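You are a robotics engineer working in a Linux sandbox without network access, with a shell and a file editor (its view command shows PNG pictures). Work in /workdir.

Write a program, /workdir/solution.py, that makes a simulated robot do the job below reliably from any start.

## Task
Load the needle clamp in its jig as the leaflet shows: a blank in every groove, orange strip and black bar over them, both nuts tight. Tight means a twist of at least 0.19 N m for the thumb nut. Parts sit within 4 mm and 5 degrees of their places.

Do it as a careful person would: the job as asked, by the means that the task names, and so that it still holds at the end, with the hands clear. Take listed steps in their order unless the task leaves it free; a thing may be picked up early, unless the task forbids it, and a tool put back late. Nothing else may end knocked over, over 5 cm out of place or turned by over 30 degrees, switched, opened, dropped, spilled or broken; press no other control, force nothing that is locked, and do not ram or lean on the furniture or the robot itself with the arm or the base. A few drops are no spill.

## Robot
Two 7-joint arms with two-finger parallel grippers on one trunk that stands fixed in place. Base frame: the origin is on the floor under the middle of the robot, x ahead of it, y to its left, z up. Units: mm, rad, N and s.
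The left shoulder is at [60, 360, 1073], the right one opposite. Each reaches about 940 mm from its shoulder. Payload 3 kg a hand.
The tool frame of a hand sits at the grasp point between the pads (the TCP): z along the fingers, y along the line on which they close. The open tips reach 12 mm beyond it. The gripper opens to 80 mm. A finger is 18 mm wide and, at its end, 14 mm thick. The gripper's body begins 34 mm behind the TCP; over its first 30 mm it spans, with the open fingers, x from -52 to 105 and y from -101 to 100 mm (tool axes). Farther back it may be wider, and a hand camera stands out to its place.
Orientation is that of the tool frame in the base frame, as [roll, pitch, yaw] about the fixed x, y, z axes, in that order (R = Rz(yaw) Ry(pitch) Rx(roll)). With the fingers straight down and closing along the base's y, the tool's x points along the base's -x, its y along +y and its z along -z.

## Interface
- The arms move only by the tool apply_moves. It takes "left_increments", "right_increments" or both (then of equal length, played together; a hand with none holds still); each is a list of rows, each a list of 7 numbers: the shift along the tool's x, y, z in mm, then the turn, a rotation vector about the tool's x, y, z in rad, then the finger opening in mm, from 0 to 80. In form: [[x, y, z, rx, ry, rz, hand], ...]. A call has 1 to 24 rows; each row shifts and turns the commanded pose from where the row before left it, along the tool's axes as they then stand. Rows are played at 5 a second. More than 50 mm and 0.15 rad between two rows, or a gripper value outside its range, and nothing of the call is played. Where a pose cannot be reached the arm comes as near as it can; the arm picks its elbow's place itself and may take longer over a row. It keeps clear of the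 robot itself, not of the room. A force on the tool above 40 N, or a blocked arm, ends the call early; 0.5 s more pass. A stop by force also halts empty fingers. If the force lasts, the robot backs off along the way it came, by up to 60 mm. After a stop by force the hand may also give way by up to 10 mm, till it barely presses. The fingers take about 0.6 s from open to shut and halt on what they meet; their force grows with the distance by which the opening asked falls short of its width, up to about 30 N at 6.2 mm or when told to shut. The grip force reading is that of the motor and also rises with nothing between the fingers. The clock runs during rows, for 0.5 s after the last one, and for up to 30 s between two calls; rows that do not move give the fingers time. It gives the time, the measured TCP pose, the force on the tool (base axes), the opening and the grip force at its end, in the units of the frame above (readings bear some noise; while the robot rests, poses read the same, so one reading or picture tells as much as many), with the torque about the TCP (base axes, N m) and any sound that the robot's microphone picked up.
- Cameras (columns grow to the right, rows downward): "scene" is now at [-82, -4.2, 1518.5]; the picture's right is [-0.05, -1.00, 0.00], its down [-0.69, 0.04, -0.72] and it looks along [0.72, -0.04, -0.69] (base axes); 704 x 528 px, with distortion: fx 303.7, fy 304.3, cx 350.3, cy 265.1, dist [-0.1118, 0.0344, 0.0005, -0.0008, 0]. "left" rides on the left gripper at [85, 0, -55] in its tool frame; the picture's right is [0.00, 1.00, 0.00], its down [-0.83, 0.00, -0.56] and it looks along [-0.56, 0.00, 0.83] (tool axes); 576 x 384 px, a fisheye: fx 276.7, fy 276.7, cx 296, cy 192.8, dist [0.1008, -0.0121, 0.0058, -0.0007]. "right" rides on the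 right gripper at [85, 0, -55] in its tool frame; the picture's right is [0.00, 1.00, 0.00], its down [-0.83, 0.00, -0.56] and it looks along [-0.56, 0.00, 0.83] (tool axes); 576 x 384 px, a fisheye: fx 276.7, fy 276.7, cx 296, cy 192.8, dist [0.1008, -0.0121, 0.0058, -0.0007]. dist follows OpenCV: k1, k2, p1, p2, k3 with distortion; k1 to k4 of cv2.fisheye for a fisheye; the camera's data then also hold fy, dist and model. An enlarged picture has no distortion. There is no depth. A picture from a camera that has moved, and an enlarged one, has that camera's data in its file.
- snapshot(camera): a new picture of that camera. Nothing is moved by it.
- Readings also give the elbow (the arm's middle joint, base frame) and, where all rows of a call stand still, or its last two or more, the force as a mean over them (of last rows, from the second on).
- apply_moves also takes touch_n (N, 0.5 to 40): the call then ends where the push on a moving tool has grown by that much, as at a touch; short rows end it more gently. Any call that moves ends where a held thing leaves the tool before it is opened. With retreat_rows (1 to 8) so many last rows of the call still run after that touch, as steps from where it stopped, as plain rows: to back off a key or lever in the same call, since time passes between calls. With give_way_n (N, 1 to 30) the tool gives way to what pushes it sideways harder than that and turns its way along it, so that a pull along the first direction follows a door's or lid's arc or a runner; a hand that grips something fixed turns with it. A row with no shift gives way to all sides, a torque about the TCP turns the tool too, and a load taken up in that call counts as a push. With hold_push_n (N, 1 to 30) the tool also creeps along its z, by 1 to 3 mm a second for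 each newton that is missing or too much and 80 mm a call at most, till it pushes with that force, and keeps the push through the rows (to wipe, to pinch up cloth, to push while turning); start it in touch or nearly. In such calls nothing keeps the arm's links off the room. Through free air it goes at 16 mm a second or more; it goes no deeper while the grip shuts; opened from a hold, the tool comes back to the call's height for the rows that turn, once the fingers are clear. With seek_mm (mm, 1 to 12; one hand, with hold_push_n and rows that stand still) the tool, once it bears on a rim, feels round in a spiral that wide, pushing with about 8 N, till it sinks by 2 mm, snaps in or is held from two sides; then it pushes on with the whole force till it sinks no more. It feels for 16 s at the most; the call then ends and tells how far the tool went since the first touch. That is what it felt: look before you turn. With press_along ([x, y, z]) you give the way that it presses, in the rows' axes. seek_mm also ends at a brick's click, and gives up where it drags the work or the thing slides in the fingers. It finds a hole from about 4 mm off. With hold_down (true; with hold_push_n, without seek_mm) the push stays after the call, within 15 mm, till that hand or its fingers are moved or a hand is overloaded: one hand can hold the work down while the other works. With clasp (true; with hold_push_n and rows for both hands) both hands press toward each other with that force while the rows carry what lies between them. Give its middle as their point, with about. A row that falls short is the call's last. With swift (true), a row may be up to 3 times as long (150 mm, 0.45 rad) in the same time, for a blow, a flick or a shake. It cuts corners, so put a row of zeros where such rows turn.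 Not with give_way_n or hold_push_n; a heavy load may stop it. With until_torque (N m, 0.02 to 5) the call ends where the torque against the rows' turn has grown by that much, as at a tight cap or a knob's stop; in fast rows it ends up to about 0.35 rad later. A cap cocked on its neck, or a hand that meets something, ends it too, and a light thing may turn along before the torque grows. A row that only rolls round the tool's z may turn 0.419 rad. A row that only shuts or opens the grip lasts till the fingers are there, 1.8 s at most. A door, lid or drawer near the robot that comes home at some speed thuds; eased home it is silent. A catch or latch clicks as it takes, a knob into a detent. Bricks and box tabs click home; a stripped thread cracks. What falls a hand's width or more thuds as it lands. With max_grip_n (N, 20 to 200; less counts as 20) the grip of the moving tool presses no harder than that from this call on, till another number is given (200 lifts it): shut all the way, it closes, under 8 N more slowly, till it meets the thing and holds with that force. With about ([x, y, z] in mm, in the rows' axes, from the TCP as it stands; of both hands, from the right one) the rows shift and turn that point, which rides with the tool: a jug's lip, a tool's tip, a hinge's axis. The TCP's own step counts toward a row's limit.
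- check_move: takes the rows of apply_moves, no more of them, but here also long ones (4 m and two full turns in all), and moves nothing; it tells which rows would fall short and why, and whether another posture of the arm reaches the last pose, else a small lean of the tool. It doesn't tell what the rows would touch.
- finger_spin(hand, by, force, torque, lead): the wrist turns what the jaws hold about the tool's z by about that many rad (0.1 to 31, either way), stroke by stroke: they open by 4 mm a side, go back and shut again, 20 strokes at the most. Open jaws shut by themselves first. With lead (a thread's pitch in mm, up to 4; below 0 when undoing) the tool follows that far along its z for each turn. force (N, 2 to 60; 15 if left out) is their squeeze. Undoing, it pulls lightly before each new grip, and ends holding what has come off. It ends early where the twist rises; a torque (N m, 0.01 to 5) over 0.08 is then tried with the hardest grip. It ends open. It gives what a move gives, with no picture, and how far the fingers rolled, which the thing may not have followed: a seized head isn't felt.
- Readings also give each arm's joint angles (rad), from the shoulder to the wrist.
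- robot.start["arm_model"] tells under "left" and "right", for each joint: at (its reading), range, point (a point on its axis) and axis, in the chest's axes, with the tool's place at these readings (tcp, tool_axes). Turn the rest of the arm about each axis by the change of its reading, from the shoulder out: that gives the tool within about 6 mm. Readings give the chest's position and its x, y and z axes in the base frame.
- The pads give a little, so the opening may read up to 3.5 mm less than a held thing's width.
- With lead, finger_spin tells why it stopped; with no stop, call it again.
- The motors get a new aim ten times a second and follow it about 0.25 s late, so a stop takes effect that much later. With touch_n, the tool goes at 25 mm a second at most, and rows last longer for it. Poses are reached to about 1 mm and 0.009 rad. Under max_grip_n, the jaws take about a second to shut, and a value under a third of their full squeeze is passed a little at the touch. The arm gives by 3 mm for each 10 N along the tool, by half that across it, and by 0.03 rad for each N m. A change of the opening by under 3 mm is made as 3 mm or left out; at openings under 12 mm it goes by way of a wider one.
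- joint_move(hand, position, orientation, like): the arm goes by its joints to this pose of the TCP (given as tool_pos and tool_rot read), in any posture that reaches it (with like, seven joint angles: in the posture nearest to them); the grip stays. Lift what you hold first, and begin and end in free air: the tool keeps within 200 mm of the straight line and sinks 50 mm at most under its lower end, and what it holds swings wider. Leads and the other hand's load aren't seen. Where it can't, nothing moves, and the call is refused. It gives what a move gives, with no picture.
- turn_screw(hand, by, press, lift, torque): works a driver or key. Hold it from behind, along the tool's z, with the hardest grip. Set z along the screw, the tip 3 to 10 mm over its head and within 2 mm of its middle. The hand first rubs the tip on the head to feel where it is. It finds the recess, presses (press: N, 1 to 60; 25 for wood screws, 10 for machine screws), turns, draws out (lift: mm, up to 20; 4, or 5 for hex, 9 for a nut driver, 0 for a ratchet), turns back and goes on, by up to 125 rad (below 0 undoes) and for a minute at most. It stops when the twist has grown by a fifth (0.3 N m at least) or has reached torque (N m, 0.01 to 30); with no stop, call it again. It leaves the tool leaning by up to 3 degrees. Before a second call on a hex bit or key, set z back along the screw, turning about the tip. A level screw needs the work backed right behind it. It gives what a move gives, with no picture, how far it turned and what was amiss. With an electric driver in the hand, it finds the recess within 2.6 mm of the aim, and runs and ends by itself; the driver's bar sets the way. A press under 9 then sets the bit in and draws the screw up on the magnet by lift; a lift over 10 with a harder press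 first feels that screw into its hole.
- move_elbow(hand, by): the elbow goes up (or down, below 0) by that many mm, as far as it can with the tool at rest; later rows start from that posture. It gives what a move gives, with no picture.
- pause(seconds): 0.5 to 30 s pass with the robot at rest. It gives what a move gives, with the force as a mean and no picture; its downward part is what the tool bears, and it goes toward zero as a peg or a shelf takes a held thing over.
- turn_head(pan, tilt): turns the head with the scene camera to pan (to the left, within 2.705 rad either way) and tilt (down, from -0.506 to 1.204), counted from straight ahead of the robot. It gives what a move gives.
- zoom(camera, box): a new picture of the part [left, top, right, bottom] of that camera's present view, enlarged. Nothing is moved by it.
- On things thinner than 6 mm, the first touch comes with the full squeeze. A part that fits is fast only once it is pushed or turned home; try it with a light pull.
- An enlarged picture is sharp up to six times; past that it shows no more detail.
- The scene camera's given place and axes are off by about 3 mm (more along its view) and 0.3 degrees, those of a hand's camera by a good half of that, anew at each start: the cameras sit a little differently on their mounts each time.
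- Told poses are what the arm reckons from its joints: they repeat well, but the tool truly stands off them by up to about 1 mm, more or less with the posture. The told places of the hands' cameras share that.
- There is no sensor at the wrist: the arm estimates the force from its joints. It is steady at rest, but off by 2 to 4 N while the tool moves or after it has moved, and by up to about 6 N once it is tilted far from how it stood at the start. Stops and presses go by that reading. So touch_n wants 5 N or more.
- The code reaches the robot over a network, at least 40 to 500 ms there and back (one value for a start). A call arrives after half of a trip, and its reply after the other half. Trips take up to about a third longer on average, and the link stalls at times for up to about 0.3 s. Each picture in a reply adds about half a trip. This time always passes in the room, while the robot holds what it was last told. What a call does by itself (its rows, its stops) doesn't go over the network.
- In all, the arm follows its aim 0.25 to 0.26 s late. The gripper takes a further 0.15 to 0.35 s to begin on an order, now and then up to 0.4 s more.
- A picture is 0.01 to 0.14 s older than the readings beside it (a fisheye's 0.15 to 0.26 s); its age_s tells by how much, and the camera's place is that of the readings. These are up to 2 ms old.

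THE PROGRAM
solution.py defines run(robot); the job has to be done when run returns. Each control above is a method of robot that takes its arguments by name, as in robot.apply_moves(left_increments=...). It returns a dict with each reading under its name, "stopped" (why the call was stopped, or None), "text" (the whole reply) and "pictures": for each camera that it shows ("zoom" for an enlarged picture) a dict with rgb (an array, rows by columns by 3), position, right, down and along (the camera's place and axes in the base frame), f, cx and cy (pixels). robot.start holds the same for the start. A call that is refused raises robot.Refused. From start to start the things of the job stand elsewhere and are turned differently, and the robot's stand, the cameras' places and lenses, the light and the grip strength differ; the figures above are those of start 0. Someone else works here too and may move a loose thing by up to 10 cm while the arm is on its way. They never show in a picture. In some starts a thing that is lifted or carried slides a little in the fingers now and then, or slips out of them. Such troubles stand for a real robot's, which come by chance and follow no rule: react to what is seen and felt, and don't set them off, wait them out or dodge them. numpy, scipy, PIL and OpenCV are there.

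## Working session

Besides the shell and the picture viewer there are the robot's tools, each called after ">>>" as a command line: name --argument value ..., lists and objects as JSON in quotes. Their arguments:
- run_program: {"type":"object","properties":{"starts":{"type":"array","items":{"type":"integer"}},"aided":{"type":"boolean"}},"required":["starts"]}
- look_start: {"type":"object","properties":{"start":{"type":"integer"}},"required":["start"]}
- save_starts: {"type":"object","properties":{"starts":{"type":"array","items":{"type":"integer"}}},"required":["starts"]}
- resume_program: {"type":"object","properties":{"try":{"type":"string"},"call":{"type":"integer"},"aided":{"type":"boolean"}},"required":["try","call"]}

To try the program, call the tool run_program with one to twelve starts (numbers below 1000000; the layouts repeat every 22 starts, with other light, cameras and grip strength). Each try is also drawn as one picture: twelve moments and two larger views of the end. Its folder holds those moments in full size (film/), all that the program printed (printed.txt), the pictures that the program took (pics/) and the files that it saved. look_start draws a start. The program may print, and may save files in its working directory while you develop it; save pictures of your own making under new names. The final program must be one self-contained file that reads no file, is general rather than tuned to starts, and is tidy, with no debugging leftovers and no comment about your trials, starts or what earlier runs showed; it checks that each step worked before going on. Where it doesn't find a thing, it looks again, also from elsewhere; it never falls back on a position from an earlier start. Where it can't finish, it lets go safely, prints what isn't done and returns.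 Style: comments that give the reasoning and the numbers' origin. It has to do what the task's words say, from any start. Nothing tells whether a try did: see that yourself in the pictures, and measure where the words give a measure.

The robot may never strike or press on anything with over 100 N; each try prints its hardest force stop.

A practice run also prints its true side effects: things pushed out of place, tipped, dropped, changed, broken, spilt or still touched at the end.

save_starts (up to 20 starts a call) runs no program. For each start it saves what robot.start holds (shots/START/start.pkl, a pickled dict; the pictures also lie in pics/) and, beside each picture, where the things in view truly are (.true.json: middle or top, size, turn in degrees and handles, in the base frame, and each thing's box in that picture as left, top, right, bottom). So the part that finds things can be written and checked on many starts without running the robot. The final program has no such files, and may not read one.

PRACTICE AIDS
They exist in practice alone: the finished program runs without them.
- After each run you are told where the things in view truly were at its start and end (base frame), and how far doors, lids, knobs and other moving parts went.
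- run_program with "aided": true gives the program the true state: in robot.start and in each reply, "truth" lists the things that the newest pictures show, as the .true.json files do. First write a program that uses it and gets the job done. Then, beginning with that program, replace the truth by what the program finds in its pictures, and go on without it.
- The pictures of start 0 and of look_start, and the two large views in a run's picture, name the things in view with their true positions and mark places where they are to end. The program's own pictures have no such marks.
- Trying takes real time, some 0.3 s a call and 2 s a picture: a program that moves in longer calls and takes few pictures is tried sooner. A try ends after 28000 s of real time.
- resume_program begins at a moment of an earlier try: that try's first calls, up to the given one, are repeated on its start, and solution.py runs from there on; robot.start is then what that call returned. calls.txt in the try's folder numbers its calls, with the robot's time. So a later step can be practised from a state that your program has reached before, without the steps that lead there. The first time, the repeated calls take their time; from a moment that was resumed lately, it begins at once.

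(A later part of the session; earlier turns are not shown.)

```bash
cd /workdir && cat src/70_job.py
```

```text
# ---------------------------------------------------------------------------
# Grasps, in the frame of the part, each list with the best first.
# ---------------------------------------------------------------------------

NUT_OPENING, FALLEN_NUT_OPENING = 38, 31  # a fallen nut may lie close by other things
BLANK_OPENING, BLANK_RELEASE = 10, 7


def flat_opening(name):
    return round(width_of(name) + 11)


@functools.lru_cache(None)
def flat_grasps(name):
    """Ways to hold the jaw, the strip or the bar across its width.

    Near the middle its weight doesn't twist it. The nod lifts the camera, so that a stud or
    a hole comes into view, and, like the cant, brings the wrist nearer to the shoulder.
    """
    middle, thick, heights = {"jaw": (0, 12, [2.0, 6.0]), "strip": (15, STRIP_THICK, [-1.0, 1.0]),
                              "bar": (15, BAR_THICK, [0.5, 1.2, 3.0])}[name]

    def cost(side, along, nod, cant, height):
        return 5 * side + abs(along - middle) / 6 + (along / 25) ** 2 + abs(nod - 27) / 6 + cant + height

    ways = itertools.product(SIDES, span(105, 15), (10, 20, 27), (0, 2, 4, 7, 10), heights)
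    return [tips_at(grasp((0, -side * along, 0), 90 * side, nod, -side * cant), height, width_of(name))
            for side, along, nod, cant, height in sorted(ways, key=lambda way: cost(*way))
            # The cant lifts one finger, which still needs 3 mm of the part's side.
            if height + (width_of(name) + FINGER) * np.sin(cant * DEG) <= thick - 3]


@functools.lru_cache(None)
def blank_grasps():
    """Ways to take a blank. A finger is too thick to fit between two of them, so the hand cants
    toward the side that is free. The tips reach as far below its middle as there is room for."""
    def cost(along, nod, cant, depth):
        return abs(along + 4) / 4 + abs(nod - 14) / 2 + abs(cant - (27 if depth > 3 else 0)) / 2 - 3 * depth

    ways = itertools.product((-4, 0, 3, -8, -20, -32, 20, 32, 45), (14, 17, 20, 5), (27, 25, 23, 12, 0, -12, -25),
                             (4.5, 3.5, 2.0, 1.0))
    return [turn(X, -cant * DEG) @ tips_at(grasp((along, 0, 0), 0, -nod), -depth, 0)
            for along, nod, cant, depth in sorted(ways, key=lambda way: cost(*way))]


@functools.lru_cache(None)
def far_nut_grasps():
    """Ways to take a nut that lies far off: with the fingertips, the hand leaning, its camera on top."""
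    def cost(yaw, nod, out):
        return abs(yaw) / 4 + abs(nod - 28) + 6 * out

    ways = itertools.product(span(90, 10), range(5, 50, 5), (0, 3))
    return [tips_at(grasp((0, 0, 0), 180 + yaw, nod) @ shift(x=-out, z=-6.5 - out / 2), 2.0, NUT_OPENING)
            for yaw, nod, out in sorted(ways, key=lambda way: cost(*way))]


@functools.lru_cache(None)
def fallen_nut_grasps():
    """Ways to take a nut across its wheel from any side. The hand can lean 50 degrees one way and 35 the other."""
    ways = itertools.product((8, 5, 11), ((0, 6.5), (5, 8), (-5, 8), (0, 9.5)), sorted(span(90, 15), key=abs),
                             span(145, 5), (0, 180))
    return [grasp((0, 0, height), yaw + roll, nod) @ shift(x=-x, z=-z) for height, (x, z), roll, nod, yaw in ways]


# The tips end level with the wheel's underside, so that they stay off the bar when the nut is down.
NUT_GRASP = tips_at(grasp((0, 0, 0), 0), 3.5, NUT_OPENING)


# ---------------------------------------------------------------------------
# The job.
# ---------------------------------------------------------------------------

NUTS = ("nut 0", "nut 1")
TIGHT = 0.19  # N m, as the task asks
DOWN_AT = 2.2  # mm: seen aslant, a nut on the bar seems up to 1.8 high; one that hasn't caught the thread, 6
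# Where to aim a nut, in mm off its stud. Seen aslant, a nut that is right over it seems a little short of it,
# by an amount that varies. The bore takes the stud's tip from 1.2 mm off, so the aims lie that far apart.
NUT_AIMS = ((-0.7, 0), (-1.9, 0), (0.5, 0), (-0.7, 1.2), (-0.7, -1.2))
FAR = 935.0  # mm from the shoulder: a nut further off leaves few grasps, and from 950 on none


def in_groove(k):
    return f"blank in groove {k}"


class Job(Bench):
    def __init__(self, robot):
        super().__init__(robot)
        self.twist = dict.fromkeys(NUTS, 0.0)  # the most that each nut has taken

    def seat(self, name):
        """Where a part belongs, in the jig's frame. The jaw has some play, and the rest go by it."""
        jaw = self.seated.get("jaw", np.eye(4))
        if name == "jaw":
            return np.eye(4)
        if name in NUTS:
            return jaw @ shift(*STUDS[NUTS.index(name)], STRIP_SEAT + STRIP_THICK + BAR_THICK)
        return jaw @ shift(x=STUDS[0, 0], z=STRIP_SEAT + (name == "bar") * STRIP_THICK)

    def on_jig(self, name):
        """Whether a loose thing lies on the jig's plate, or leans on it."""
        return (np.abs(apply(inv(self.jig), self.loose[name][:3, 3])[:2] - (-37, 0)) < (95, 163)).all()

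    def put_aside(self, name, grasps, opening, lies=(np.eye(4),)):
        """Move a thing to the free table in front of the jig, into the first of these poses that a hand can give it."""
        in_front = inv(level(self.jig)) @ self.free_spot(name)

        def there(lie):
            return level(self.jig) @ in_front @ lie

        def relief(T):  # a nut is between the fingers; a long part may be in the hand's way itself
            return Relief(self.table, self.things(name) if name in NUTS else {**self.things(), name: T})

        def clear(arm, grasps, *poses):
            return self.clear_grasps(arm, grasps, opening, [(T, relief(T)) for T in poses])

        takes = {arm: list(clear(arm, grasps, self.loose[name])) for arm in self.arms_for(self.loose[name][:3, 3])}
        ways = list(itertools.product(lies, takes))
        lie, arm = next(((lie, arm) for lie, arm in ways for _ in clear(arm, takes[arm], there(lie))), ways[0])
        self.take(arm, name, opening, lambda: next(clear(arm, grasps, self.loose[name], there(lie)), None))
        self.set_down(arm, there(lie))
        if shape_of(name) is NUT:
            self.look_again(arm.look(bounds(name, there(lie))), name)

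    # -- The jaw, the strip and the bar -------------------------------------

    def note_seated(self, name, T):
        """Count a part as seated if this pose of it is in its place."""
        T = inv(self.jig) @ T
        # The pocket has 2.6 mm of play. A part that has missed it, or a stud, lies 8 mm too high or more.
        if (np.abs(bounds(name, T) - bounds(name, self.seat(name))) < (3, 3, 5)).all():
            self.seated[name] = flat((*T[:2, 3], self.seat(name)[2, 3]), heading(T))
            self.loose.pop(name, None)
            self.missing.pop(name, None)
        return name in self.seated

    def is_seated(self, name):
        """Find a part, and tell if it lies in its place."""
        if name in self.seated or name in self.missing and self.sits(name):
            return True
        self.find(name)
        if name != "jaw" and abs(heading(inv(self.jig) @ self.loose[name])) > np.pi / 2:  # either way round will do
            self.loose[name] = self.loose[name] @ turn(Z, np.pi)
        return self.note_seated(name, self.loose[name])

    def threaded(self, view, name):
        """Whether the strip's or the bar's colour runs from stud to stud, and both studs stand out of it."""
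        face = apply(self.jig @ self.seat(name), box(span(8, 8), span(100, 4), [shape_of(name).thick]))
        tips = [box(x + span(1, 1), [y], STUD_TOP - np.arange(8)) for x, y in STUDS]
        face, tips = view.project(face[None]), view.project(apply(self.jig @ self.seated["jaw"], tips))
        mask = colour_mask(view, "orange" if name == "strip" else "dark", self.table)
        # Steel has about twice the blue of the orange or the black.
        blue = np.median(view.sample(tips)[..., 2], axis=1) / np.median(view.sample(face)[..., 2])
        return cv2.remap(mask, face.astype(np.float32), None, cv2.INTER_LINEAR).mean() > 0.9 and blue.min() > 1.3

    def sits(self, name):
        """Look whether a part lies in its place. With an end on a stud or a block, it shows mm out of line."""
        view = self.overlook(self.right, (self.jig @ self.seat(name))[:3, 3])
        self.register(self.among(view, {name: self.jig @ self.seat(name)}))
        # At this height it can't be off along its length, and the bar's ends hardly show against the jig.
        shape = copy.copy(shape_of(name))
        shape.ends = None
        T, share = refine([self.among(view, self.things("jig"))], shape, self.jig @ self.seat(name), 3, rise=0)
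        return (share > FOUND if name == "jaw" else self.threaded(view, name)) and self.note_seated(name, T)

    def flat_grasp(self, name):
        """The best grasp with which the right hand can bring the part to its seat, or None."""
        # The strip and the bar can be let go from higher up: the studs lead them.
        there = raised(self.jig @ self.seat(name), 0 if name == "jaw" else 8)
        ends = [(there, Relief(self.table, {**self.things(), name: there})),
                (self.loose[name], Relief(self.table, self.things()))]
        # Held near an end, it may sag, and its far end is out of sight.
        grasps = [G for G in flat_grasps(name) if abs(G[1, 3]) < 50]
        return self.clear_grasp(self.right, grasps, flat_opening(name), ends)

    def see_held(self, arm):
        """Find the held part and the jig in one picture, so that the camera's own errors drop out.

        Gives the part's pose. It can slide and turn between the pads.
        """
        view, shape, spread = arm.look(), shape_of(arm.load), [1, 3, 2, 0.04, 0.03, 0.01]
        T, share = fit([view], shape, view.hand @ arm.held, spread, 2.0)
        if share < SURE:
            slid = search([view], shape, view.hand @ arm.held, grid_moves(y=(12, 1), z=(8, 1), rx=(0.2, 0.0125)), 0.7)
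            T, share = max((T, share), fit([view], shape, slid, spread, 2.0), key=lambda found: found[1])
        if share < FOUND:
            raise Mishap(f"the {arm.load} has shifted in the fingers")
        arm.held = inv(view.hand) @ T
        self.register(self.among(view, {arm.load: T}))
        return T

    def set_flat(self, arm):
        """Carry the part over its seat, line it up by eye, lower it and let go."""
        name, misses = arm.load, 0
        # It hovers 7 mm over what it has to find: the pocket's blocks or the studs.
        hover = (8 if name == "jaw" else STUD_TOP) + 7 - self.seat(name)[2, 3]
        self.travel(arm, raised(self.jig @ self.seat(name) @ inv(arm.held), hover))
        for _ in range(2 * TRIES):
            T = self.see_held(arm)
            # A tilt about its length is the hand's cant, which is needed to reach.
            seat = self.jig @ self.seat(name)
            seat = seat @ turn(Y, rotvec(inv(seat) @ T)[1])
            goal = seat @ inv(T) @ arm.pose
            off = np.abs(bounds(name, raised(seat, hover)) - bounds(name, T)).max(0)
            if misses == 2 or off[2] > 20 or not arm.reaches(raised(goal, -4) @ shift(z=-4)):
                break
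            arm.correct(raised(goal, hover))
            if (off > (1.0, 1.0, 3.0)).any():
                continue
            if name != "jaw":  # the far finger has to stay over the jaw's teeth, which are 20 mm high
                goal = max(goal, tips_at(goal, self.jig[2, 3] + 21, arm.width), key=lambda G: G[2, 3])
            # The lead-ins rub with a few N, so it takes a little more to count as a touch.
            arm.feel(raised(arm.aim, goal[2, 3] - arm.pose[2, 3] - (2 if name == "jaw" else 0)), TOUCH + 2)
            if arm.pose[2, 3] < goal[2, 3] + 3:
                self.missing[name] = self.jig @ self.seat(name)
                arm.open()
                arm.rise(70)
                return
            misses += 1
            arm.rise(goal[2, 3] + hover - arm.pose[2, 3])
        raise Mishap(f"the {name} won't go into its place as it is held")

    def install(self, name):
        """Bring the jaw, the strip or the bar from where it lies to its place, and look that it is there."""
        if self.is_seated(name):
            return
        if self.flat_grasp(name) is None:
            self.put_aside(name, flat_grasps(name), flat_opening(name))
        self.take(self.right, name, flat_opening(name), lambda: self.flat_grasp(name))
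        self.set_flat(self.right)
        if not self.sits(name):
            raise Mishap(f"the {name} doesn't lie in its place")

    # -- The blanks ---------------------------------------------------------

    def groove(self, k):
        return self.jig @ self.seated["jaw"] @ pose(BLANK_SEAT + Y * GROOVES[k])

    def empty_grooves(self):
        return [k for k in range(len(GROOVES)) if in_groove(k) not in self.seated]

    def gleams_in(self, view, k):
        # The stretch between the comb and the jaw has the dark plate behind it.
        return gleam(view, self.groove(k), -42, 5) > GLEAMS

    def inspect_grooves(self, arm):
        """Look which grooves have a blank. From two sides, one that lies too high shows out of line."""
        filled = np.ones(len(GROOVES), bool)
        for side in (arm.sign, -arm.sign):
            view = self.overlook(arm, apply(self.jig, (-37, 90 * side, 0)))
            self.register(view)
            filled &= [self.gleams_in(view, k) for k in range(len(GROOVES))]
        for k in range(len(GROOVES)):
            if filled[k]:
                self.seated[in_groove(k)] = inv(self.jig) @ self.groove(k)
            elif in_groove(k) in self.seated:
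                self.missing["blank"] = self.jig @ self.seated.pop(in_groove(k))

    def release_pose(self, arm, k, held, relief, spare):
        """Where the hand lets a blank go over groove k: as low as the neighbours allow. None if nowhere."""
        ways = []
        for cant in (27, 24, 21, 18, 12, 6, 0):
            goal = self.groove(k) @ turn(X, -cant * DEG) @ inv(unrolled(held, -Z))
            drop = max(0.8, 0.5 - relief.gap(apply(goal, hand_cloud(BLANK_RELEASE))))
            # The teeth are 8 mm high, and lead it from about there.
            if drop < 12 and arm.reaches(goal, spare) and arm.reaches(raised(goal, 40), spare):
                ways.append((drop + cant / 20, raised(goal, drop)))
        return min(ways, key=lambda way: way[0])[1] if ways else None

    def blank_grasp(self, arm, name, k):
        """The hand's pose for taking this blank to groove k, or None."""
        T, relief = self.things()[name], Relief(self.table, self.things(name))
        for G in blank_grasps():
            if self.clear_grasp(arm, [G], BLANK_OPENING, [(T, relief)]) is not None \
                    and self.release_pose(arm, k, inv(G), relief, spare=5.0) is not None:
                return T @ G
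        return None

    def take_blank(self, arm, name, k):
        """Pick a blank up: one of the pallet's stock, or one that lies loose."""
        def plan(name):
            goal = self.blank_grasp(arm, name, k)
            if goal is None:
< truncated lines 284-326 >
...m.
        along = (inv(self.groove(k)) @ refine_blank(view, self.groove(k))[0])[0, 3]
        if abs(along) > 3.5 or not self.gleams_in(view, k):
            raise Mishap("the blank doesn't lie in its groove")
        self.seated[in_groove(k)] = inv(self.jig) @ self.groove(k)
        del self.missing["blank"]

    def find_stray(self):
        """Find a blank that lies loose. One picture doesn't tell what it leans on, so it is seen from both sides."""
        self.find("blank")
        T = self.loose["blank"]
        arm = self.left if self.on_jig("blank") else self.arms_for(T[:3, 3])[0]  # the one that will take it
        views = [self.overlook(arm, apply(level(T), 60 * side * Y)) for side in SIDES]
        T, share = refine_line([self.among(view, self.things("blank")) for view in views], T)
        if share > FOUND:
            # Its height comes out up to 4 mm wrong, but it can't lie under what carries it.
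            gap = Relief(self.table, self.things("blank"), 0).gap(apply(T, underside("blank")))
            self.loose["blank"] = unrolled(raised(T, max(-gap, 0)))

    def load_blank(self):
        """Fill the first empty groove. Both rows are worked from one end, so the hand has a free side to cant to."""
        if "blank" in self.missing and "blank" not in self.loose:
            # One that has gone astray may lie in the way of the others, or in a groove after all.
            self.inspect_grooves(self.left)
            if len(self.empty_grooves()) > len(self.stock):
                self.find_over(self.missing["blank"][:3, 3], "blank")
            self.missing.pop("blank", None)
        if not self.empty_grooves():
            return
        name = "blank" if "blank" in self.loose or not self.stock else list(self.stock)[-1]
        if name in self.stock:
            self.find("pallet")
        else:
            self.find_stray()
        k = self.empty_grooves()[0]
        arm = self.left if self.blank_grasp(self.left, name, k) is not None else self.right
        self.take_blank(arm, name, k)
        self.set_blank(arm, k)

    def cover_blanks(self):
        """See to it that each groove has its blank, and only then lay the strip over them."""
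        if self.is_seated("strip"):
            return
        # Dropped on the jig, it may hide the blanks, or be in their way if some are still to go in.
        x, y, _ = apply(inv(self.jig) @ self.loose["strip"], underside("strip")).T
        if ((x > -115) & (x < (30 if self.empty_grooves() else -30)) & (np.abs(y) < 100)).any():
            self.put_aside("strip", flat_grasps("strip"), flat_opening("strip"))
            self.inspect_grooves(self.left)
        for _ in self.empty_grooves():
            self.persist(self.load_blank)
        self.inspect_grooves(self.left)
        if self.empty_grooves():
            raise Mishap("a groove is without its blank")
        self.install("strip")

    # -- The nuts -----------------------------------------------------------

    def spinner(self, name):
        """The arm that can stand most nearly upright over this nut's stud, and its pose there."""
        place = apply(self.jig @ self.seat(name), NUT_GRASP[:3, 3])
        for lean in np.arange(0, 8, 0.5) * DEG:
            for arm in self.arms_for(place):
                T = pointing(place, 0, lean * unit((place - arm.shoulder)[:2]))
                if arm.reaches(T):
                    return arm, T
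        raise Stuck("a stud is out of reach")

    def nut_grasp(self, arm, name, grasps, things):
        """The first of these grasps for an upright nut that is clear of the things, or None."""
        if tilt(self.loose[name]) > LEVEL:
            return None
        return self.clear_grasp(arm, grasps, NUT_OPENING, [(self.loose[name], Relief(self.table, things))])

    def stand_up(self, name):
        """Fetch a nut that has fallen, and turn it as far toward standing on its boss as one grasp allows."""
        other = NUTS[1 - NUTS.index(name)]
        near = other in self.loose and norm((self.loose[other] - self.loose[name])[:2, 3]) < 55
        if near and tilt(self.loose[other]) < LEVEL:
            self.put_aside(other, far_nut_grasps(), NUT_OPENING)  # it is where a finger has to go
        if tilt(self.loose[name]) > 170 * DEG:
            self.loose[name] = flat(self.loose[name][:3, 3]) @ turn(X, np.pi)
        # Let go 3 mm over the table and up to 15 degrees short, it falls the rest of the way.
        lies = [turn(Z, yaw * DEG) @ turn(Y, lie * DEG) for lie in (0, 15, 90, 100, 180) for yaw in (180, 0, 90, -90)]
        lies = [raised(T, 3 - bounds(name, T)[:, 2].min()) for T in lies]
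        self.put_aside(name, fallen_nut_grasps(), FALLEN_NUT_OPENING, lies)

    def too_far(self, name):
        return all(norm(self.loose[name][:3, 3] - arm.shoulder) > FAR for arm in (self.left, self.right))

    def rake(self, name):
        """Draw a nut into reach with the bar, whose end slopes down behind it like a hoe."""
        arm, opening, on_studs = self.right, flat_opening("bar"), self.is_seated("bar")
        if on_studs:
            self.loose["bar"] = self.jig @ self.seated.pop("bar")
        way = self.loose[name][:3, 3] - arm.shoulder
        out = unit(way * (1, 1, 0))
        # The nut slips under the bar and follows only by half, so it comes 15 mm with each stroke of 30.
        starts, stroke = np.arange(0, norm(way) - FAR + 15, 15), 30

        def hoe(slope, drawn):
            # It bears on the nut's far edge, 20 mm short of its +y end. Aimed 3 mm too low, it gives in the grip.
            edge = self.loose[name][:3, 3] + (NUT_RADIUS - drawn) * out
            edge[2] = bounds(name, self.loose[name])[:, 2].max() - 3
            return flat(edge, np.arctan2(out[1], out[0]) - np.pi / 2) @ turn(X, -slope) @ shift(y=-102)

        def plan(slope):
            poses = [hoe(slope, 0), hoe(slope, starts[-1] + stroke)]
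            relief = Relief(self.table, self.things(name, "bar"))
            if any(relief.gap(apply(T, underside("bar"))) < 1 for T in poses):
                return None
            ends = [(T, Relief(self.table, {**self.things(), "bar": T})) for T in [self.loose["bar"]] + poses]
            grasps = [G for G in flat_grasps("bar") if -50 < G[1, 3] < 10 and G[1, 2] > 0]  # they lean toward that end
            return self.clear_grasp(arm, grasps, opening, ends)

        # The flatter it lies, the further it reaches.
        slope = next((slope for slope in np.array([20, 15]) * DEG if plan(slope) is not None), 10 * DEG)
        self.take(arm, "bar", opening, lambda: plan(slope))
        if on_studs:  # it goes back there from the free table, with the care that this needs
            arm.source = self.free_spot("bar")
        self.travel(arm, raised(hoe(slope, 0) @ inv(arm.held), 15))
        for drawn in starts:
            start, end = (hoe(slope, drawn + by) @ inv(arm.held) for by in (0, stroke))
            arm.move(raised(start, 15))
            arm.move(start, end, raised(end, 15), step=4, touch_n=TOUCH)
        self.missing[name] = shift(*-out * (starts[-1] + stroke / 2)) @ self.loose.pop(name)
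        self.recover()  # this puts the bar down
        self.find(name)

    def fetch_nut(self, name):
        """Bring a nut to where it can be taken from straight above, unless it is there or on its stud."""
        if name in self.seated:
            return
        self.find(name)
        off = (inv(self.jig @ self.seat(name)) @ self.loose[name])[:2, 3]
        if "bar" in self.seated and norm(off) < 4 and tilt(self.loose[name]) < 15 * DEG:
            self.seated[name] = raised(self.seat(name), STUD_OUT - NUT_BORE)
            del self.loose[name]
            return
        for _ in range(TRIES):
            in_the_way = self.on_jig(name) and "bar" not in self.seated
            if not in_the_way and self.nut_grasp(self.spinner(name)[0], name, [NUT_GRASP], self.things()) is not None:
                return
            arm = self.arms_for(self.loose[name][:3, 3])[0]
            if self.nut_grasp(arm, name, far_nut_grasps(), self.things(name)) is not None:
                self.put_aside(name, far_nut_grasps(), NUT_OPENING)
            elif self.too_far(name) and not self.seated.keys() & NUTS:  # no nut holds the bar down yet
                self.rake(name)
            else:
                self.stand_up(name)
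        raise Mishap(f"{name} can't be brought within reach")

    def fetch_nut_early(self, name):
        """Fetch a nut before the clamp stands in the hand's way to it. One that other parts hem in has to wait."""
        self.find(name)
        if self.on_jig(name) or self.too_far(name) \
                or self.nut_grasp(self.right, name, far_nut_grasps(), self.things()) is not None:
            self.fetch_nut(name)

    def see_nut(self, arm, name, near, rise):
        """Find a nut and its stud in one picture. Gives the nut's place in the frame of its seat."""
        view = arm.look()
        T, share = refine([view], NUT, near, 3, rise)
        if share < FOUND:
            raise Mishap(f"{name} doesn't show as it should")
        self.register(self.among(view, {"nut": T}))
        return (inv(self.jig @ self.seat(name)) @ T)[:3, 3]

    def start_nut(self, name):
        """Take a nut, line it up with its stud by eye, set it over the stud's tip and give it two turns."""
        arm, upright = self.spinner(name)
        self.take(arm, name, NUT_OPENING, lambda: self.nut_grasp(arm, name, [NUT_GRASP], self.things()))
        self.travel(arm, raised(upright, STUD_OUT + 17))
        misses = 0
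        for _ in range(3 * TRIES):
            place = self.see_nut(arm, name, arm.pose @ arm.held, 2.0)
            off = self.jig[:2, :2] @ (NUT_AIMS[misses % len(NUT_AIMS)] - place[:2])
            # Friction makes the arm overshoot small steps, so it gets a little less than the whole.
            arm.move(shift(*0.8 * off) @ arm.aim)
            if norm(off) < 1.0:
                start = arm.pose[2, 3]
                arm.feel(raised(arm.aim, STUD_OUT - NUT_BORE - 4 - place[2]))
                if place[2] + arm.pose[2, 3] - start < STUD_OUT - NUT_BORE + 2:
                    self.seated[name] = raised(self.seat(name), STUD_OUT - NUT_BORE - 2)
                    arm.spin(2)
                    return
                misses += 1
                arm.rise(start - arm.pose[2, 3])
        raise Mishap(f"{name} won't go over its stud")

    def nut_height(self, name):
        """Look how high over the bar a nut stands on its stud."""
        arm, upright = self.spinner(name)
        arm.opening, arm.closed = NUT_OPENING, False
        self.travel(arm, raised(upright, 25))
        self.missing[name] = self.jig @ self.seated.pop(name)
        height = max(self.see_nut(arm, name, self.missing[name], 4.0)[2], 0)
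        self.seated[name] = raised(self.seat(name), height)
        del self.missing[name]
        return height

    def straddle(self, name):
        """Lower the open fingers round a nut on its stud. Gives the arm."""
        arm, upright = self.spinner(name)
        goal = raised(upright, self.seated[name][2, 3] - self.seat(name)[2, 3])
        if arm.feel(goal) and arm.pose[2, 3] > goal[2, 3] + 3:
            raise Mishap(f"the fingers met something on their way to {name}")
        return arm

    def run_down(self, name):
        """Screw a nut down onto the bar: a mm for each turn, and half a turn more."""
        self.fetch_nut(name)
        if name not in self.seated:
            self.install("bar")  # again, if it has served as a rake
            self.start_nut(name)
        height = self.nut_height(name)
        for _ in range(TRIES):
            # The hand wanders off the nut by about a mm in 2.5 turns, and is then centred anew.
            turns = min(height + 0.5, 2.5)
            hard = self.straddle(name).spin(turns)
            before, height = height, self.nut_height(name)
            if height < DOWN_AT and (hard or turns > before):
                return
            if height > DOWN_AT and before - height < turns / 3:
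                self.straddle(name).spin(-1)  # a turn back lets a thread that has run askew drop in
                break
        raise Mishap(f"{name} doesn't go down its thread")

    def wring(self, arm):
        """Turn the nut on with the hardest grip, till the pads slip. Gives the twist that it took."""
        # The wrist's own friction adds about 0.1 N m to the reading, so it first rolls the same way, empty.
        arm.move(arm.aim @ turn(Z, -45 * DEG))
        idle = arm.twists(15).mean()
        arm.shut()
        # A nut that is down is tight 20 degrees later, and the pads' hold on its knurl peaks every 30.
        twists = arm.twists(30) - idle
        arm.open()
        # Each step's reading is off by some 0.06 N m, and a peak is five steps wide.
        return np.convolve(twists, np.ones(5) / 5, "valid").max()

    def tighten(self, name):
        for _ in range(TRIES):
            if name not in self.seated or self.nut_height(name) > DOWN_AT:
                self.run_down(name)
            arm = self.straddle(name)
            self.twist[name] = max(self.twist[name], self.wring(arm))
            if self.twist[name] > TIGHT + 0.02:  # that much is for the scatter that is left
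                return
            arm.spin(1, force=60.0)  # it isn't quite down, or the grip is weak and needs all that it has

    # -- The whole ----------------------------------------------------------

    def work(self):
        self.persist(self.survey)
        for name in NUTS:
            self.persist(self.fetch_nut_early, name)
        self.persist(self.install, "jaw")
        self.persist(self.cover_blanks)
        self.persist(self.install, "bar")
        # Both nuts are run down before either gets its last twist, so that the bar presses evenly.
        for step, names in ((self.fetch_nut, NUTS), (self.run_down, NUTS), (self.tighten, NUTS[::-1])):
            for name in names:
                self.persist(step, name)
        self.persist(self.inspect_grooves, self.right)  # this fits the jaw, the strip and the bar, too

    def stand_back(self):
        for arm in (self.left, self.right):
            self.park(arm)

    def undone(self):
        parts = ["jaw", *map(in_groove, range(len(GROOVES))), "strip", "bar", *NUTS]
        return [f"{name} is not in place" for name in parts if name not in self.seated] \
            + [f"{name} is not tight" for name in NUTS if self.twist[name] < TIGHT]


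def run(robot):
    job = Job(robot)
    for stage in (job.work, functools.partial(job.persist, job.stand_back)):
        try:
            stage()
        except Exception as trouble:  # whatever has ended the work, the hands still let go and stand back
            print(f"Stopped: {trouble}.")
    if job.undone():
        print(f"Not done: {'; '.join(job.undone())}.")
    else:
        print("The clamp is loaded. The nuts took {:.2f} and {:.2f} N m.".format(*job.twist.values()))
```

```bash
cd /workdir && cp -r src dev/src_v8 && python dev/build.py && grep -n -i -E "debug|truth|pickle|open\(|start [0-9]|trial|earlier run|TODO" solution.py | head -20; sed -n 280,330p src/70_job.py
```

```text
2018 lines
786:    def open(self, opening=None):
845:            self.open(opening)
1367:        arm.open()
1392:                arm.open()
1624:                arm.open()
1730:        arm.open(BLANK_RELEASE)
1969:        arm.open()
        """Pick a blank up: one of the pallet's stock, or one that lies loose."""
        def plan(name):
            goal = self.blank_grasp(arm, name, k)
            if goal is None:
                if name == "blank":
                    self.missing[name] = self.loose.pop(name)  # it may be misjudged, and is looked at anew
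                raise Mishap("there is no room to take the next blank")
            return goal

        arm.opening, arm.closed = BLANK_OPENING, False
        self.travel(arm, raised(plan(name), 35))
        view = arm.look()
        if name in self.stock:
            self.look_again(view, "pallet")
            self.loose["blank"] = self.loose["pallet"] @ self.stock.pop(name)
        was = self.missing["blank"] = self.loose.pop("blank")
        T, share = refine_blank(view, was)
        if share < FOUND:
            raise Mishap("the next blank is not where it should be")
        self.loose["blank"] = unrolled(T)
        self.grab(arm, "blank", plan("blank"))

    def set_blank(self, arm, k):
        """Carry the blank to groove k, let it go there, and look that it lies in it."""
        def plan():
            goal = self.release_pose(arm, k, arm.held, Relief(self.table, self.things()), spare=2.0)
            if goal is None:
                raise Mishap("the blank can't be put into its groove as it is held")
            return goal

        # From this height its near end shows against the dark plate, and tells if it has slid.
        self.travel(arm, raised(plan(), 25))
        view = arm.look()
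        self.register(self.among(view, {"blank": view.hand @ arm.held}))
        T, share = refine_blank(view, view.hand @ arm.held)
        if share > FOUND:
            arm.held = arm.held @ shift(x=(inv(view.hand @ arm.held) @ T)[0, 3])
        goal = plan()
        arm.correct(raised(goal, 12))
        if arm.feel(goal @ inv(arm.pose) @ arm.aim) and arm.pose[2, 3] > goal[2, 3] + 4:
            raise Mishap("the blank met something on its way into the groove")
        self.missing["blank"] = self.groove(k)
        arm.open(BLANK_RELEASE)
        arm.rise(40)
        view = arm.look()
        self.register(view)
        # Between its end stops it has 4 mm of play either way; further off, it lies on one of them.
        along = (inv(self.groove(k)) @ refine_blank(view, self.groove(k))[0])[0, 3]
        if abs(along) > 3.5 or not self.gleams_in(view, k):
            raise Mishap("the blank doesn't lie in its groove")
        self.seated[in_groove(k)] = inv(self.jig) @ self.groove(k)
```

>>> run_program --starts '[182,94]'

```text
start 182: the program ran to its end; ended at 1160 s after 445 calls; force stops 0; side effects: none; picture: runs/043_start182/film.png
truly, at the start (base frame, mm): grooved clamp jaw middle [654.0, -393.0, 761.0], turned -86.0 degrees; needle blank middle [800.0, 351.0, 762.0], turned -107.0 degrees; needle blank middle [796.0, 334.0, 762.0], turned -107.0 degrees; needle blank middle [792.0, 316.0, 762.0], turned -107.0 degrees; needle blank middle [785.0, 299.0, 762.0], turned -107.0 degrees; needle blank middle [781.0, 282.0, 762.0], turned -107.0 degrees; needle blank middle [776.0, 264.0, 762.0], turned -107.0 degrees; needle blank middle [769.0, 248.0, 762.0], turned -107.0 degrees; needle blank middle [765.0, 230.0, 762.0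], turned -107.0 degrees; needle blank middle [761.0, 213.0, 762.0], turned -107.0 degrees; needle blank middle [754.0, 196.0, 762.0], turned -107.0 degrees; pressure strip middle [756.0, -337.0, 763.0], turned -91.0 degrees; clamp bar middle [815.0, -338.0, 765.0], turned -91.0 degrees; thumb nut middle [936.0, -271.0, 746.0], turned -96.0 degrees; thumb nut middle [910.0, -333.0, 746.0], turned -93.0 degrees; blank pallet middle [778.0, 273.0, 752.0], turned -107.0 degrees
truly, at the end (base frame, mm): grooved clamp jaw middle [816.0, -50.0, 771.0], turned -90.0 degrees; needle blank middle [776.0, -131.0, 764.0], turned -90.0 degrees; needle blank middle [777.0, -113.0, 764.0], turned -90.0 degrees; needle blank middle [776.0, -95.0, 764.0], turned -90.0 degrees; needle blank middle [777.0, -77.0, 764.0], turned -90.0 degrees; needle blank middle [776.0, -59.0, 764.0], turned -90.0 degrees; needle blank middle [776.0, -41.0, 764.0], turned -90.0 degrees; needle blank middle [778.0, -23.0, 764.0], turned -90.0 degrees; needle blank middle [776.0, -5.0, 764.0], turned -90.0 degrees; needle blank middle [776.0, 13.0, 764.0], turned -90.0 degrees; needle blank middle [777.0, 31.0, 764.0], turned -90.0 degrees; pressure strip middle [808.0, -50.0, 768.0], turned -90.0 degrees; clamp bar middle [807.0, -50.0, 776.0], turned -90.0 degrees; thumb nut middle [807.0, -160.0, 787.0], turned -119.0 degrees; thumb nut middle [807.0, 60.0, 787.0], turned -100.0 degrees; blank pallet middle [778.0, 273.0, 752.0], turned -107.0 degrees
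Mishap: the nut 0 is not where it was.
Mishap: the nut 1 is not where it was.
The clamp is loaded. The nuts took 0.27 and 0.31 N m.

start 94: the program ran to its end; ended at 1058 s after 411 calls; force stops 0; side effects: none; picture: runs/043_start94/film.png
truly, at the start (base frame, mm): grooved clamp jaw middle [654.0, -393.0, 761.0], turned -86.0 degrees; needle blank middle [800.0, 351.0, 762.0], turned -107.0 degrees; needle blank middle [796.0, 334.0, 762.0], turned -107.0 degrees; needle blank middle [792.0, 316.0, 762.0], turned -107.0 degrees; needle blank middle [785.0, 299.0, 762.0], turned -107.0 degrees; needle blank middle [781.0, 282.0, 762.0], turned -107.0 degrees; needle blank middle [776.0, 264.0, 762.0], turned -107.0 degrees; needle blank middle [769.0, 248.0, 762.0], turned -107.0 degrees; needle blank middle [765.0, 230.0, 762.0], turned -107.0 degrees; needle blank middle [761.0, 213.0, 762.0], turned -107.0 degrees; needle blank middle [754.0, 196.0, 762.0], turned -107.0 degrees; pressure strip middle [756.0, -337.0, 763.0], turned -91.0 degrees; clamp bar middle [815.0, -338.0, 765.0], turned -91.0 degrees; thumb nut middle [936.0, -271.0, 746.0], turned -96.0 degrees; thumb nut middle [910.0, -333.0, 746.0], turned -93.0 degrees; blank pallet middle [778.0, 273.0, 752.0], turned -107.0 degrees
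truly, at the end (base frame, mm): grooved clamp jaw middle [816.0, -50.0, 771.0], turned -90.0 degrees; needle blank middle [777.0, -130.0, 764.0], turned -90.0 degrees; needle blank middle [777.0, -113.0, 764.0], turned -90.0 degrees; needle blank middle [776.0, -95.0, 764.0], turned -90.0 degrees; needle blank middle [775.0, -77.0, 764.0], turned -90.0 degrees; needle blank middle [775.0, -58.0, 764.0], turned -90.0 degrees; needle blank middle [775.0, -41.0, 764.0], turned -90.0 degrees; needle blank middle [776.0, -23.0, 764.0], turned -90.0 degrees; needle blank middle [776.0, -5.0, 764.0], turned -90.0 degrees; needle blank middle [776.0, 13.0, 764.0], turned 90.0 degrees; needle blank middle [776.0, 31.0, 764.0], turned -90.0 degrees; pressure strip middle [807.0, -50.0, 768.0], turned -90.0 degrees; clamp bar middle [807.0, -49.0, 776.0], turned -90.0 degrees; thumb nut middle [807.0, -160.0, 787.0], turned -126.0 degrees; thumb nut middle [807.0, 60.0, 787.0], turned -123.0 degrees; blank pallet middle [778.0, 273.0, 752.0], turned -107.0 degrees
The clamp is loaded. The nuts took 0.39 and 0.36 N m.
```

View /workdir/runs/043_start182/film.png

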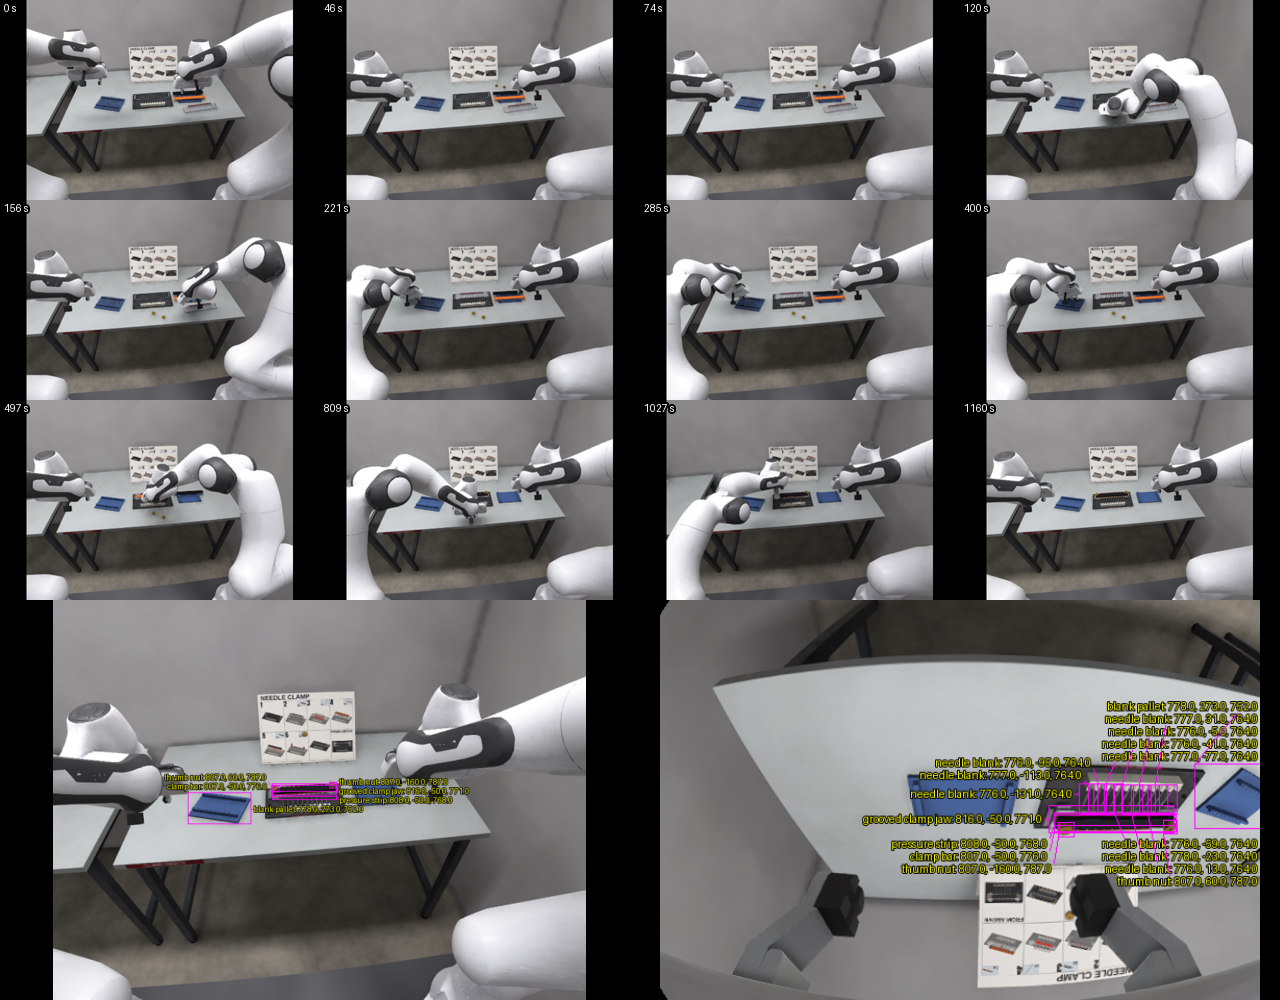

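```bash
cd /workdir && cat src/60_bench.py | sed -n 1,290p
```

```text
# ---------------------------------------------------------------------------
# Fitting things where they lie, and the room that is left for a hand.
# ---------------------------------------------------------------------------

FOUND = 0.55  # the share of its edges that a part has to show; a right fit has 0.65 to 1
SURE = 0.75  # a share that a wrong fit doesn't get
LEVEL = 1.2 * DEG  # a part that lies on anything else by one end is tilted by more
FLIPPED = shift(z=NUT_HEIGHT) @ turn(X, np.pi)  # a nut on its back, in the frame of one that stands there


def refine(views, shape, T, slack, rise=1.0):
    """Fit a part that lies within `slack` mm of T and about `rise` mm of its height."""
    swing = 1e-6 if shape is NUT else slack / norm(shape.points[:, :2], axis=1).max()
    moves = grid_moves(x=(slack, slack / 8), y=(slack, slack / 8), z=(rise, max(rise / 2, 1)), rz=(swing, swing / 6))
    T = search(views, shape, T, moves, slack / 10)
    # A level part may seem tilted by as much as the camera is, some 0.2 degrees.
    lean = 0.004 if tilt(T) < LEVEL else 0.04
    return fit(views, shape, T, [slack, slack, rise, lean, lean, swing], max(1.2, slack / 6))


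def refine_long(view, shape, T):
    """Fit a long part that may lie anyhow: its length and its taper in the picture tell its height and its slope."""
    for far in (36, 9):
        sight = unit(apply(inv(T), view.eye))
        across = grid_moves(x=(far / 4, far / 32), z=(far / 2, far / 6), rx=(0.15, 0.05), rz=(far / 500, far / 4000))
        along = grid_moves(x=(1, 0.5), y=(far, far / 30), z=(far, far / 24))
        for moves in (across, along):
            moves[:, :3] += np.outer(moves[:, 2], sight - Z)  # nearer or further, not up or down
            T = search([view], shape, T, moves, far / 40)
    return fit([view], shape, T, [3, 3, 4, 0.06, 0.06, 0.02])


def refine_nut(view, ground, near):
    """Fit a nut that may lie anyhow, with its middle on the line of sight to this place. Its y axis comes out level."""
    fits, rims = [], NUT.points[norm(NUT.points[:, :2], axis=1) > 5]  # a stud under its hole doesn't carry it
    # As a rule it lies on a face or on its rim. A pose that leans has to fit a tenth better to be believed.
    for lies, lean in (((0, 90, 180), 0), ((30, 60, 120, 150), 0.2)):
        for lie in np.array(lies) * DEG:
            for yaw in np.linspace(0, 2 * np.pi, 1 + int(12 * np.sin(lie)), endpoint=False):
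                T = flat(near, yaw) @ turn(Y, lie) @ shift(z=-NUT_HEIGHT / 2)
                for slack in (10, 2):
                    T, moves = ground.lower(T, rims, view.eye), grid_moves(x=(slack, 1), y=(slack, 1))
                    moves[:, :3] = moves[:, :3] @ T[:3, :3]  # level shifts, whichever way it lies
                    T = search([view], NUT, T, moves, 1.0)
                    T, share = fit([view], NUT, T, [1, 1, 1, 0.2 * np.sin(lie), lean, 0], 2.0)
                fits.append((T, share - lean / 2))
        # Only the boss tells its faces apart, so the edges found are counted, less the quarter that chance gives.
        T, share = max(fits, key=lambda f: (f[1] - 0.25) * len(NUT.edges(apply(inv(f[0]), view.eye))[0]))
        if share > SURE or share <= 0:
            break
    return ground.lower(flat(T[:3, 3], np.arctan2(T[1, 2], T[0, 2])) @ turn(Y, tilt(T)), rims, view.eye), share


def slices(view, T, xs):
    """The colours across a blank at these places along it, to 4.5 mm either side, and which of them are in view."""
    axis = apply(T, np.outer(xs, X))
    across = unit(np.cross(T[:3, 0], axis - view.eye))
    points = axis[:, None] + span(4.5, 0.5)[:, None] * across[:, None]
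    return view.sample(view.project(points)), view.shows(points.reshape(-1, 3)).reshape(len(axis), -1).all(1)


def end_shift(view, T):
    """How far along T's line, within 20 mm, a blank lies by its -x end. None if that end doesn't show."""
    # It hides the edges under it. So going out along its middle, the first sharp change of colour is its end:
    # over 1.5 mm, that is 0.4 of the brightness or more, where sheen and shadows stay under 0.27.
    shifts = -span(22, 0.5)
    core = slices(view, T, shifts - BLANK_END)[0][:, 8:-8].mean(1)
    return next(iter(shifts[2:-1][norm(core[3:] - core[:-3], axis=1) > 0.33 * (core[2:-1].mean(1) + 15)]), None)


def refine_blank(view, T):
    """Fit a blank that lies on T's line, seen from the side of its -x end."""
    def fitted(T, slack):
        T = search([view], BLANK, T, grid_moves(x=(slack, 0.5), y=(1, 0.5)), 0.3)
        return fit([view], BLANK, T, [slack, 0.7, 0.3, 0, 0.003, 0.01], 0.8)

    T = fitted(T, 0)[0]
    along = end_shift(view, T)
    return fitted(T, 5) if along is None else fitted(T @ shift(x=along), 2)


def refine_line(views, T):
    """Fit a blank's height and slope to views from both sides of it."""
    for height, slope in ((10, 0.3), (3, 0.08)):
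        moves = grid_moves(y=(2, 0.5), z=(height, height / 12), ry=(slope, slope / 15), rz=(0.03, 0.015))
        T = search(views, BLANK, T, moves, height / 16)
    return fit(views, BLANK, T, [0, 1, 1, 0, 0.02, 0.01], 0.8)


def refine_stray(view, ground, rough):
    """Fit a blank that rests on whatever is under it. Only its ends tell where on its line it lies."""
    def fitted(T, slack):
        T = ground.settle("blank", T, view.eye)
        T = search([view], BLANK, T, grid_moves(y=(slack, slack / 8), rz=(slack / 80, slack / 500)), slack / 10)
        return fit([view], BLANK, T, [0.3, 1, 0.5, 0, 0.01, 0.01], 1.0)

    fits = [fitted(fitted(rough @ shift(x=along), 6)[0], 2) for along in span(40, 4)]
    T, _ = max(fits, key=lambda found: found[1])
    return max((fitted(T @ shift(x=along), 1) for along in span(4, 1)), key=lambda found: found[1])


def gleam(view, T, low, high):
    """By how much a blank at T outshines what lies on both sides of it, along this stretch of it."""
    colours, seen = slices(view, T, np.arange(low, high))
    if seen.sum() < 10:
        return 0.0
    light = np.median(colours[seen].mean(2), axis=0)
    return light[6:-6].max() / (max(light[:3].mean(), light[-3:].mean()) + 5) - 1


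GLEAMS = 0.4  # over the dark jig or the blue pallet a blank gives 0.8 or more, an empty place under 0


@functools.lru_cache(None)
def hand_cloud(opening):
    """Points all over the hand, with 3 mm to spare around all but the fingers."""
    points = []
    for i, corners in enumerate(hand_corners(opening)):
        spare, step = (0, 2) if i < 6 else (3, 4)
        corners = corners + spare * np.sign(corners - corners.mean(0))
        for a, b, c in corners[ConvexHull(corners).simplices]:
            n = int(max(norm(b - a), norm(c - a), norm(c - b)) / step) + 1
            u, v = (w[np.add(*np.mgrid[:n + 1, :n + 1]) <= n] / n for w in np.mgrid[:n + 1, :n + 1])
            cloud = a + np.outer(u, b - a) + np.outer(v, c - a)
            points.append(cloud[np.unique(np.round(cloud / step), axis=0, return_index=True)[1]])
    return np.vstack(points)


def grasp(place, yaw, nod=0.0, cant=0.0):
    """A hand's pose from above, in degrees: `nod` turns it about the line on which the fingers
    close and lifts the camera's side, `cant` tips that line."""
    return flat(place, yaw * DEG) @ DOWN @ turn(X, -cant * DEG) @ turn(Y, nod * DEG)


def tips_at(T, height, opening):
    """The pose, raised or lowered till the fingertips' lowest corner is at this height."""
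    return raised(T, height - apply(T, np.vstack(hand_corners(opening)[:6]))[:, 2].min())


def underside(name):
    """Points, 2 mm apart, on which a thing can rest."""
    low, high = bounds(name).min(0), bounds(name).max(0)
    points = box(span(high[0] - BLANK_RADIUS, 2), span(high[1] - BLANK_RADIUS, 2), [low[2]])
    if shape_of(name) is NUT:  # it stands on its boss
        return box(span(6, 2), span(6, 2), [0])
    if shape_of(name) is BLANK:
        return points * (1, 0, 1)
    if shape_of(name) in (STRIP, BAR):  # a stud under a hole doesn't carry them
        return points[norm(np.abs(points[:, :2]) - (0, STUDS[1, 1]), axis=1) > 6]
    return points


class Relief:
    """The height of what stands on the table, mm by mm, widened by a margin (or narrowed, below 0)."""

    def __init__(self, table, things, margin=2):
        self.heights = np.full(np.ptp(AREA, axis=0).astype(int), table, np.float32)
        for name, T in things.items():
            for corners, faces in zip(shape_of(name).corners, shape_of(name).solids):
                corners, faces = apply(T, corners), faces @ inv(T)
                outline = cv2.convexHull(np.rint(corners[:, :2] - AREA[0]).astype(np.int32))
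                x, y, wide, long = cv2.boundingRect(outline)
                mask = cv2.fillConvexPoly(np.zeros((long, wide), np.uint8), outline - (x, y), 1)
                points = np.argwhere(mask.T) + (x, y) + AREA[0]
                roof = faces[np.argmax(faces[:, 2])]
                top = np.minimum(-(points @ roof[:2] + roof[3]) / roof[2], corners[:, 2].max())
                self.heights[self.cells(points)] = np.maximum(self.heights[self.cells(points)], top)
        disc = cv2.getStructuringElement(cv2.MORPH_ELLIPSE, (2 * abs(margin) + 1,) * 2)
        self.heights = (cv2.dilate if margin > 0 else cv2.erode)(self.heights, disc)

    def cells(self, points):
        return tuple(np.clip(np.rint(points[:, :2] - AREA[0]).astype(int), 0, np.array(self.heights.shape) - 1).T)

    def gap(self, points):
        """How far these points can sink before one of them touches."""
        return (points[:, 2] - self.heights[self.cells(points)]).min()

    def lower(self, T, points, eye):
        """T, moved along the line of sight till one of these points of it touches."""
        for _ in range(2):
            sight = T[:3, 3] - eye
            T = shift(*-sight * self.gap(apply(T, points)) / sight[2]) @ T
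        return T

    def settle(self, name, T, eye):
        """The pose in which a thing rests, its middle as low as can be, on the line of sight to T."""
        points, sight = underside(name), T[:3, 3] - eye
        rows = np.column_stack([np.ones(len(points)), points[:, :2], -points[:, :2]])
        for _ in range(3):
            needed = self.heights[self.cells(apply(level(T), points))] - points[:, 2]
            # The unknowns are its height and its slopes up and down; a slope costs a little.
            z, *slopes = linprog([1, 2, 2, 2, 2], -rows, -needed).x
            along_x, along_y = np.arctan(np.subtract(slopes[:2], slopes[2:]))
            T = flat(eye + sight * (z - eye[2]) / sight[2], heading(T)) @ turn(Y, -along_x) @ turn(X, along_y)
        return T


# ---------------------------------------------------------------------------
# What is where, and how a hand gets there.
# ---------------------------------------------------------------------------

TRIES = 6


class Bench:
    """Knows the things on the table, finds them anew, and picks them up and puts them down."""

    def __init__(self, robot):
        self.robot = robot
        self.left, self.right = Arm(robot, "left"), Arm(robot, "right")
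        self.table = 750.0  # a usual height, until it is measured
        self.jig = None
        self.seated = {}  # poses in the jig's frame
        self.stock = {f"blank in slot {j}": shift(y=y, z=CARRIER + BLANK_RADIUS)  # poses in the pallet's frame
                      for j, y in enumerate(GROOVES)}
        self.loose = {}  # poses in the base frame
        self.missing = {}  # where things that have gone were last
        self.failed_looks = collections.Counter()

    def things(self, *but):
        known = dict(self.loose)
        for base, parts in ((self.jig, {"jig": np.eye(4), **self.seated}), (self.loose.get("pallet"), self.stock)):
            if base is not None:
                known.update({name: base @ T for name, T in parts.items()})
        return {name: T for name, T in known.items() if name not in but}

    def among(self, view, things):
        """The view, with these things as screens."""
        view = copy.copy(view)
        view.screens = view.screens + [(T, shape_of(name).solids) for name, T in things.items()]
        return view

    def note(self, name, T):
        """Keep a fitted pose, less the slight tilt that any fit has. An upright nut is the same from all sides."""
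        if tilt(T) < LEVEL:
            T = flat(T[:3, 3], 0 if shape_of(name) is NUT else heading(T))
        self.loose[name] = T
        self.missing.pop(name, None)

    def arms_for(self, place):
        """Both arms, the nearer one first."""
        return sorted((self.left, self.right), key=lambda arm: norm(place - arm.shoulder))

    # -- Moving about -------------------------------------------------------

    def route(self, arm, goal):
        """Go up, across and down to a pose."""
        start = arm.aim
        ways = [start, goal]
        if abs(arm.posture(start)[0] - arm.posture(goal)[0]) > 0.7 and max(start[0, 3], goal[0, 3]) > 700:
            # A big turn is made where the camera can't swing into the leaflet behind the parts.
            middle = (start[:3, 3] + goal[:3, 3]) / 2
            middle[0] = min(start[0, 3], goal[0, 3], 700)
            ways = [start, placed(start, middle), placed(goal, middle), goal]
        points = np.vstack(hand_corners(arm.opening) + ([bounds(arm.load, arm.held)] if arm.load else []))
        hang = max(T[2, 3] - apply(T, points)[:, 2].min()
                   for a, b in zip(ways, ways[1:]) for T in [a] + arm.path(a, b, 45))
        # As a rule the tallest thing is a stud in the jig; 10 mm are kept over it.
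        tops = [bounds(name, T)[:, 2].max() for name, T in self.things().items()]
        height = max(tops + [self.table + PLATE + STUD_TOP]) + 10 + hang
        ways = [raised(T, max(0, height - T[2, 3])) for T in ways] + [goal]
        arm.move(*[b for a, b in zip([start] + ways, ways) if not np.allclose(a, b)])

    def park(self, arm, y=330.0):
        """Stand back on the hand's own side, from where its camera has the whole table in view."""
        # The lean takes the fingers out of the line of sight to the table's far side.
        goal = pointing((500, arm.sign * y, self.table + 300), 0, (0.27, 0))
        if norm(goal[:3, 3] - arm.aim[:3, 3]) > 15:
            self.route(arm, goal)
        if arm.wound > 0.3:
            arm.unwind()

    def travel(self, arm, goal):
        """Go to a pose over the table, with the other hand out of the way."""
        self.park(self.left if arm is self.right else self.right)
        if arm.wound > 1.0 and not arm.load:
            self.park(arm)
        self.route(arm, goal)

    def overlook(self, arm, place):
        """A picture from straight above, which has a place on the table in its middle, clear of the fingers."""
        # The camera is 40 mm ahead of the TCP and has to stay short of the leaflet.
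        x = min(place[0], self.jig[0, 3] + 60) - 88
        if not arm.load:
            arm.opening, arm.closed = 80.0, False
        self.travel(arm, grasp((x, place[1], self.table + 115), 180, 34))
        return arm.look()

    # -- Finding things -----------------------------------------------------
```

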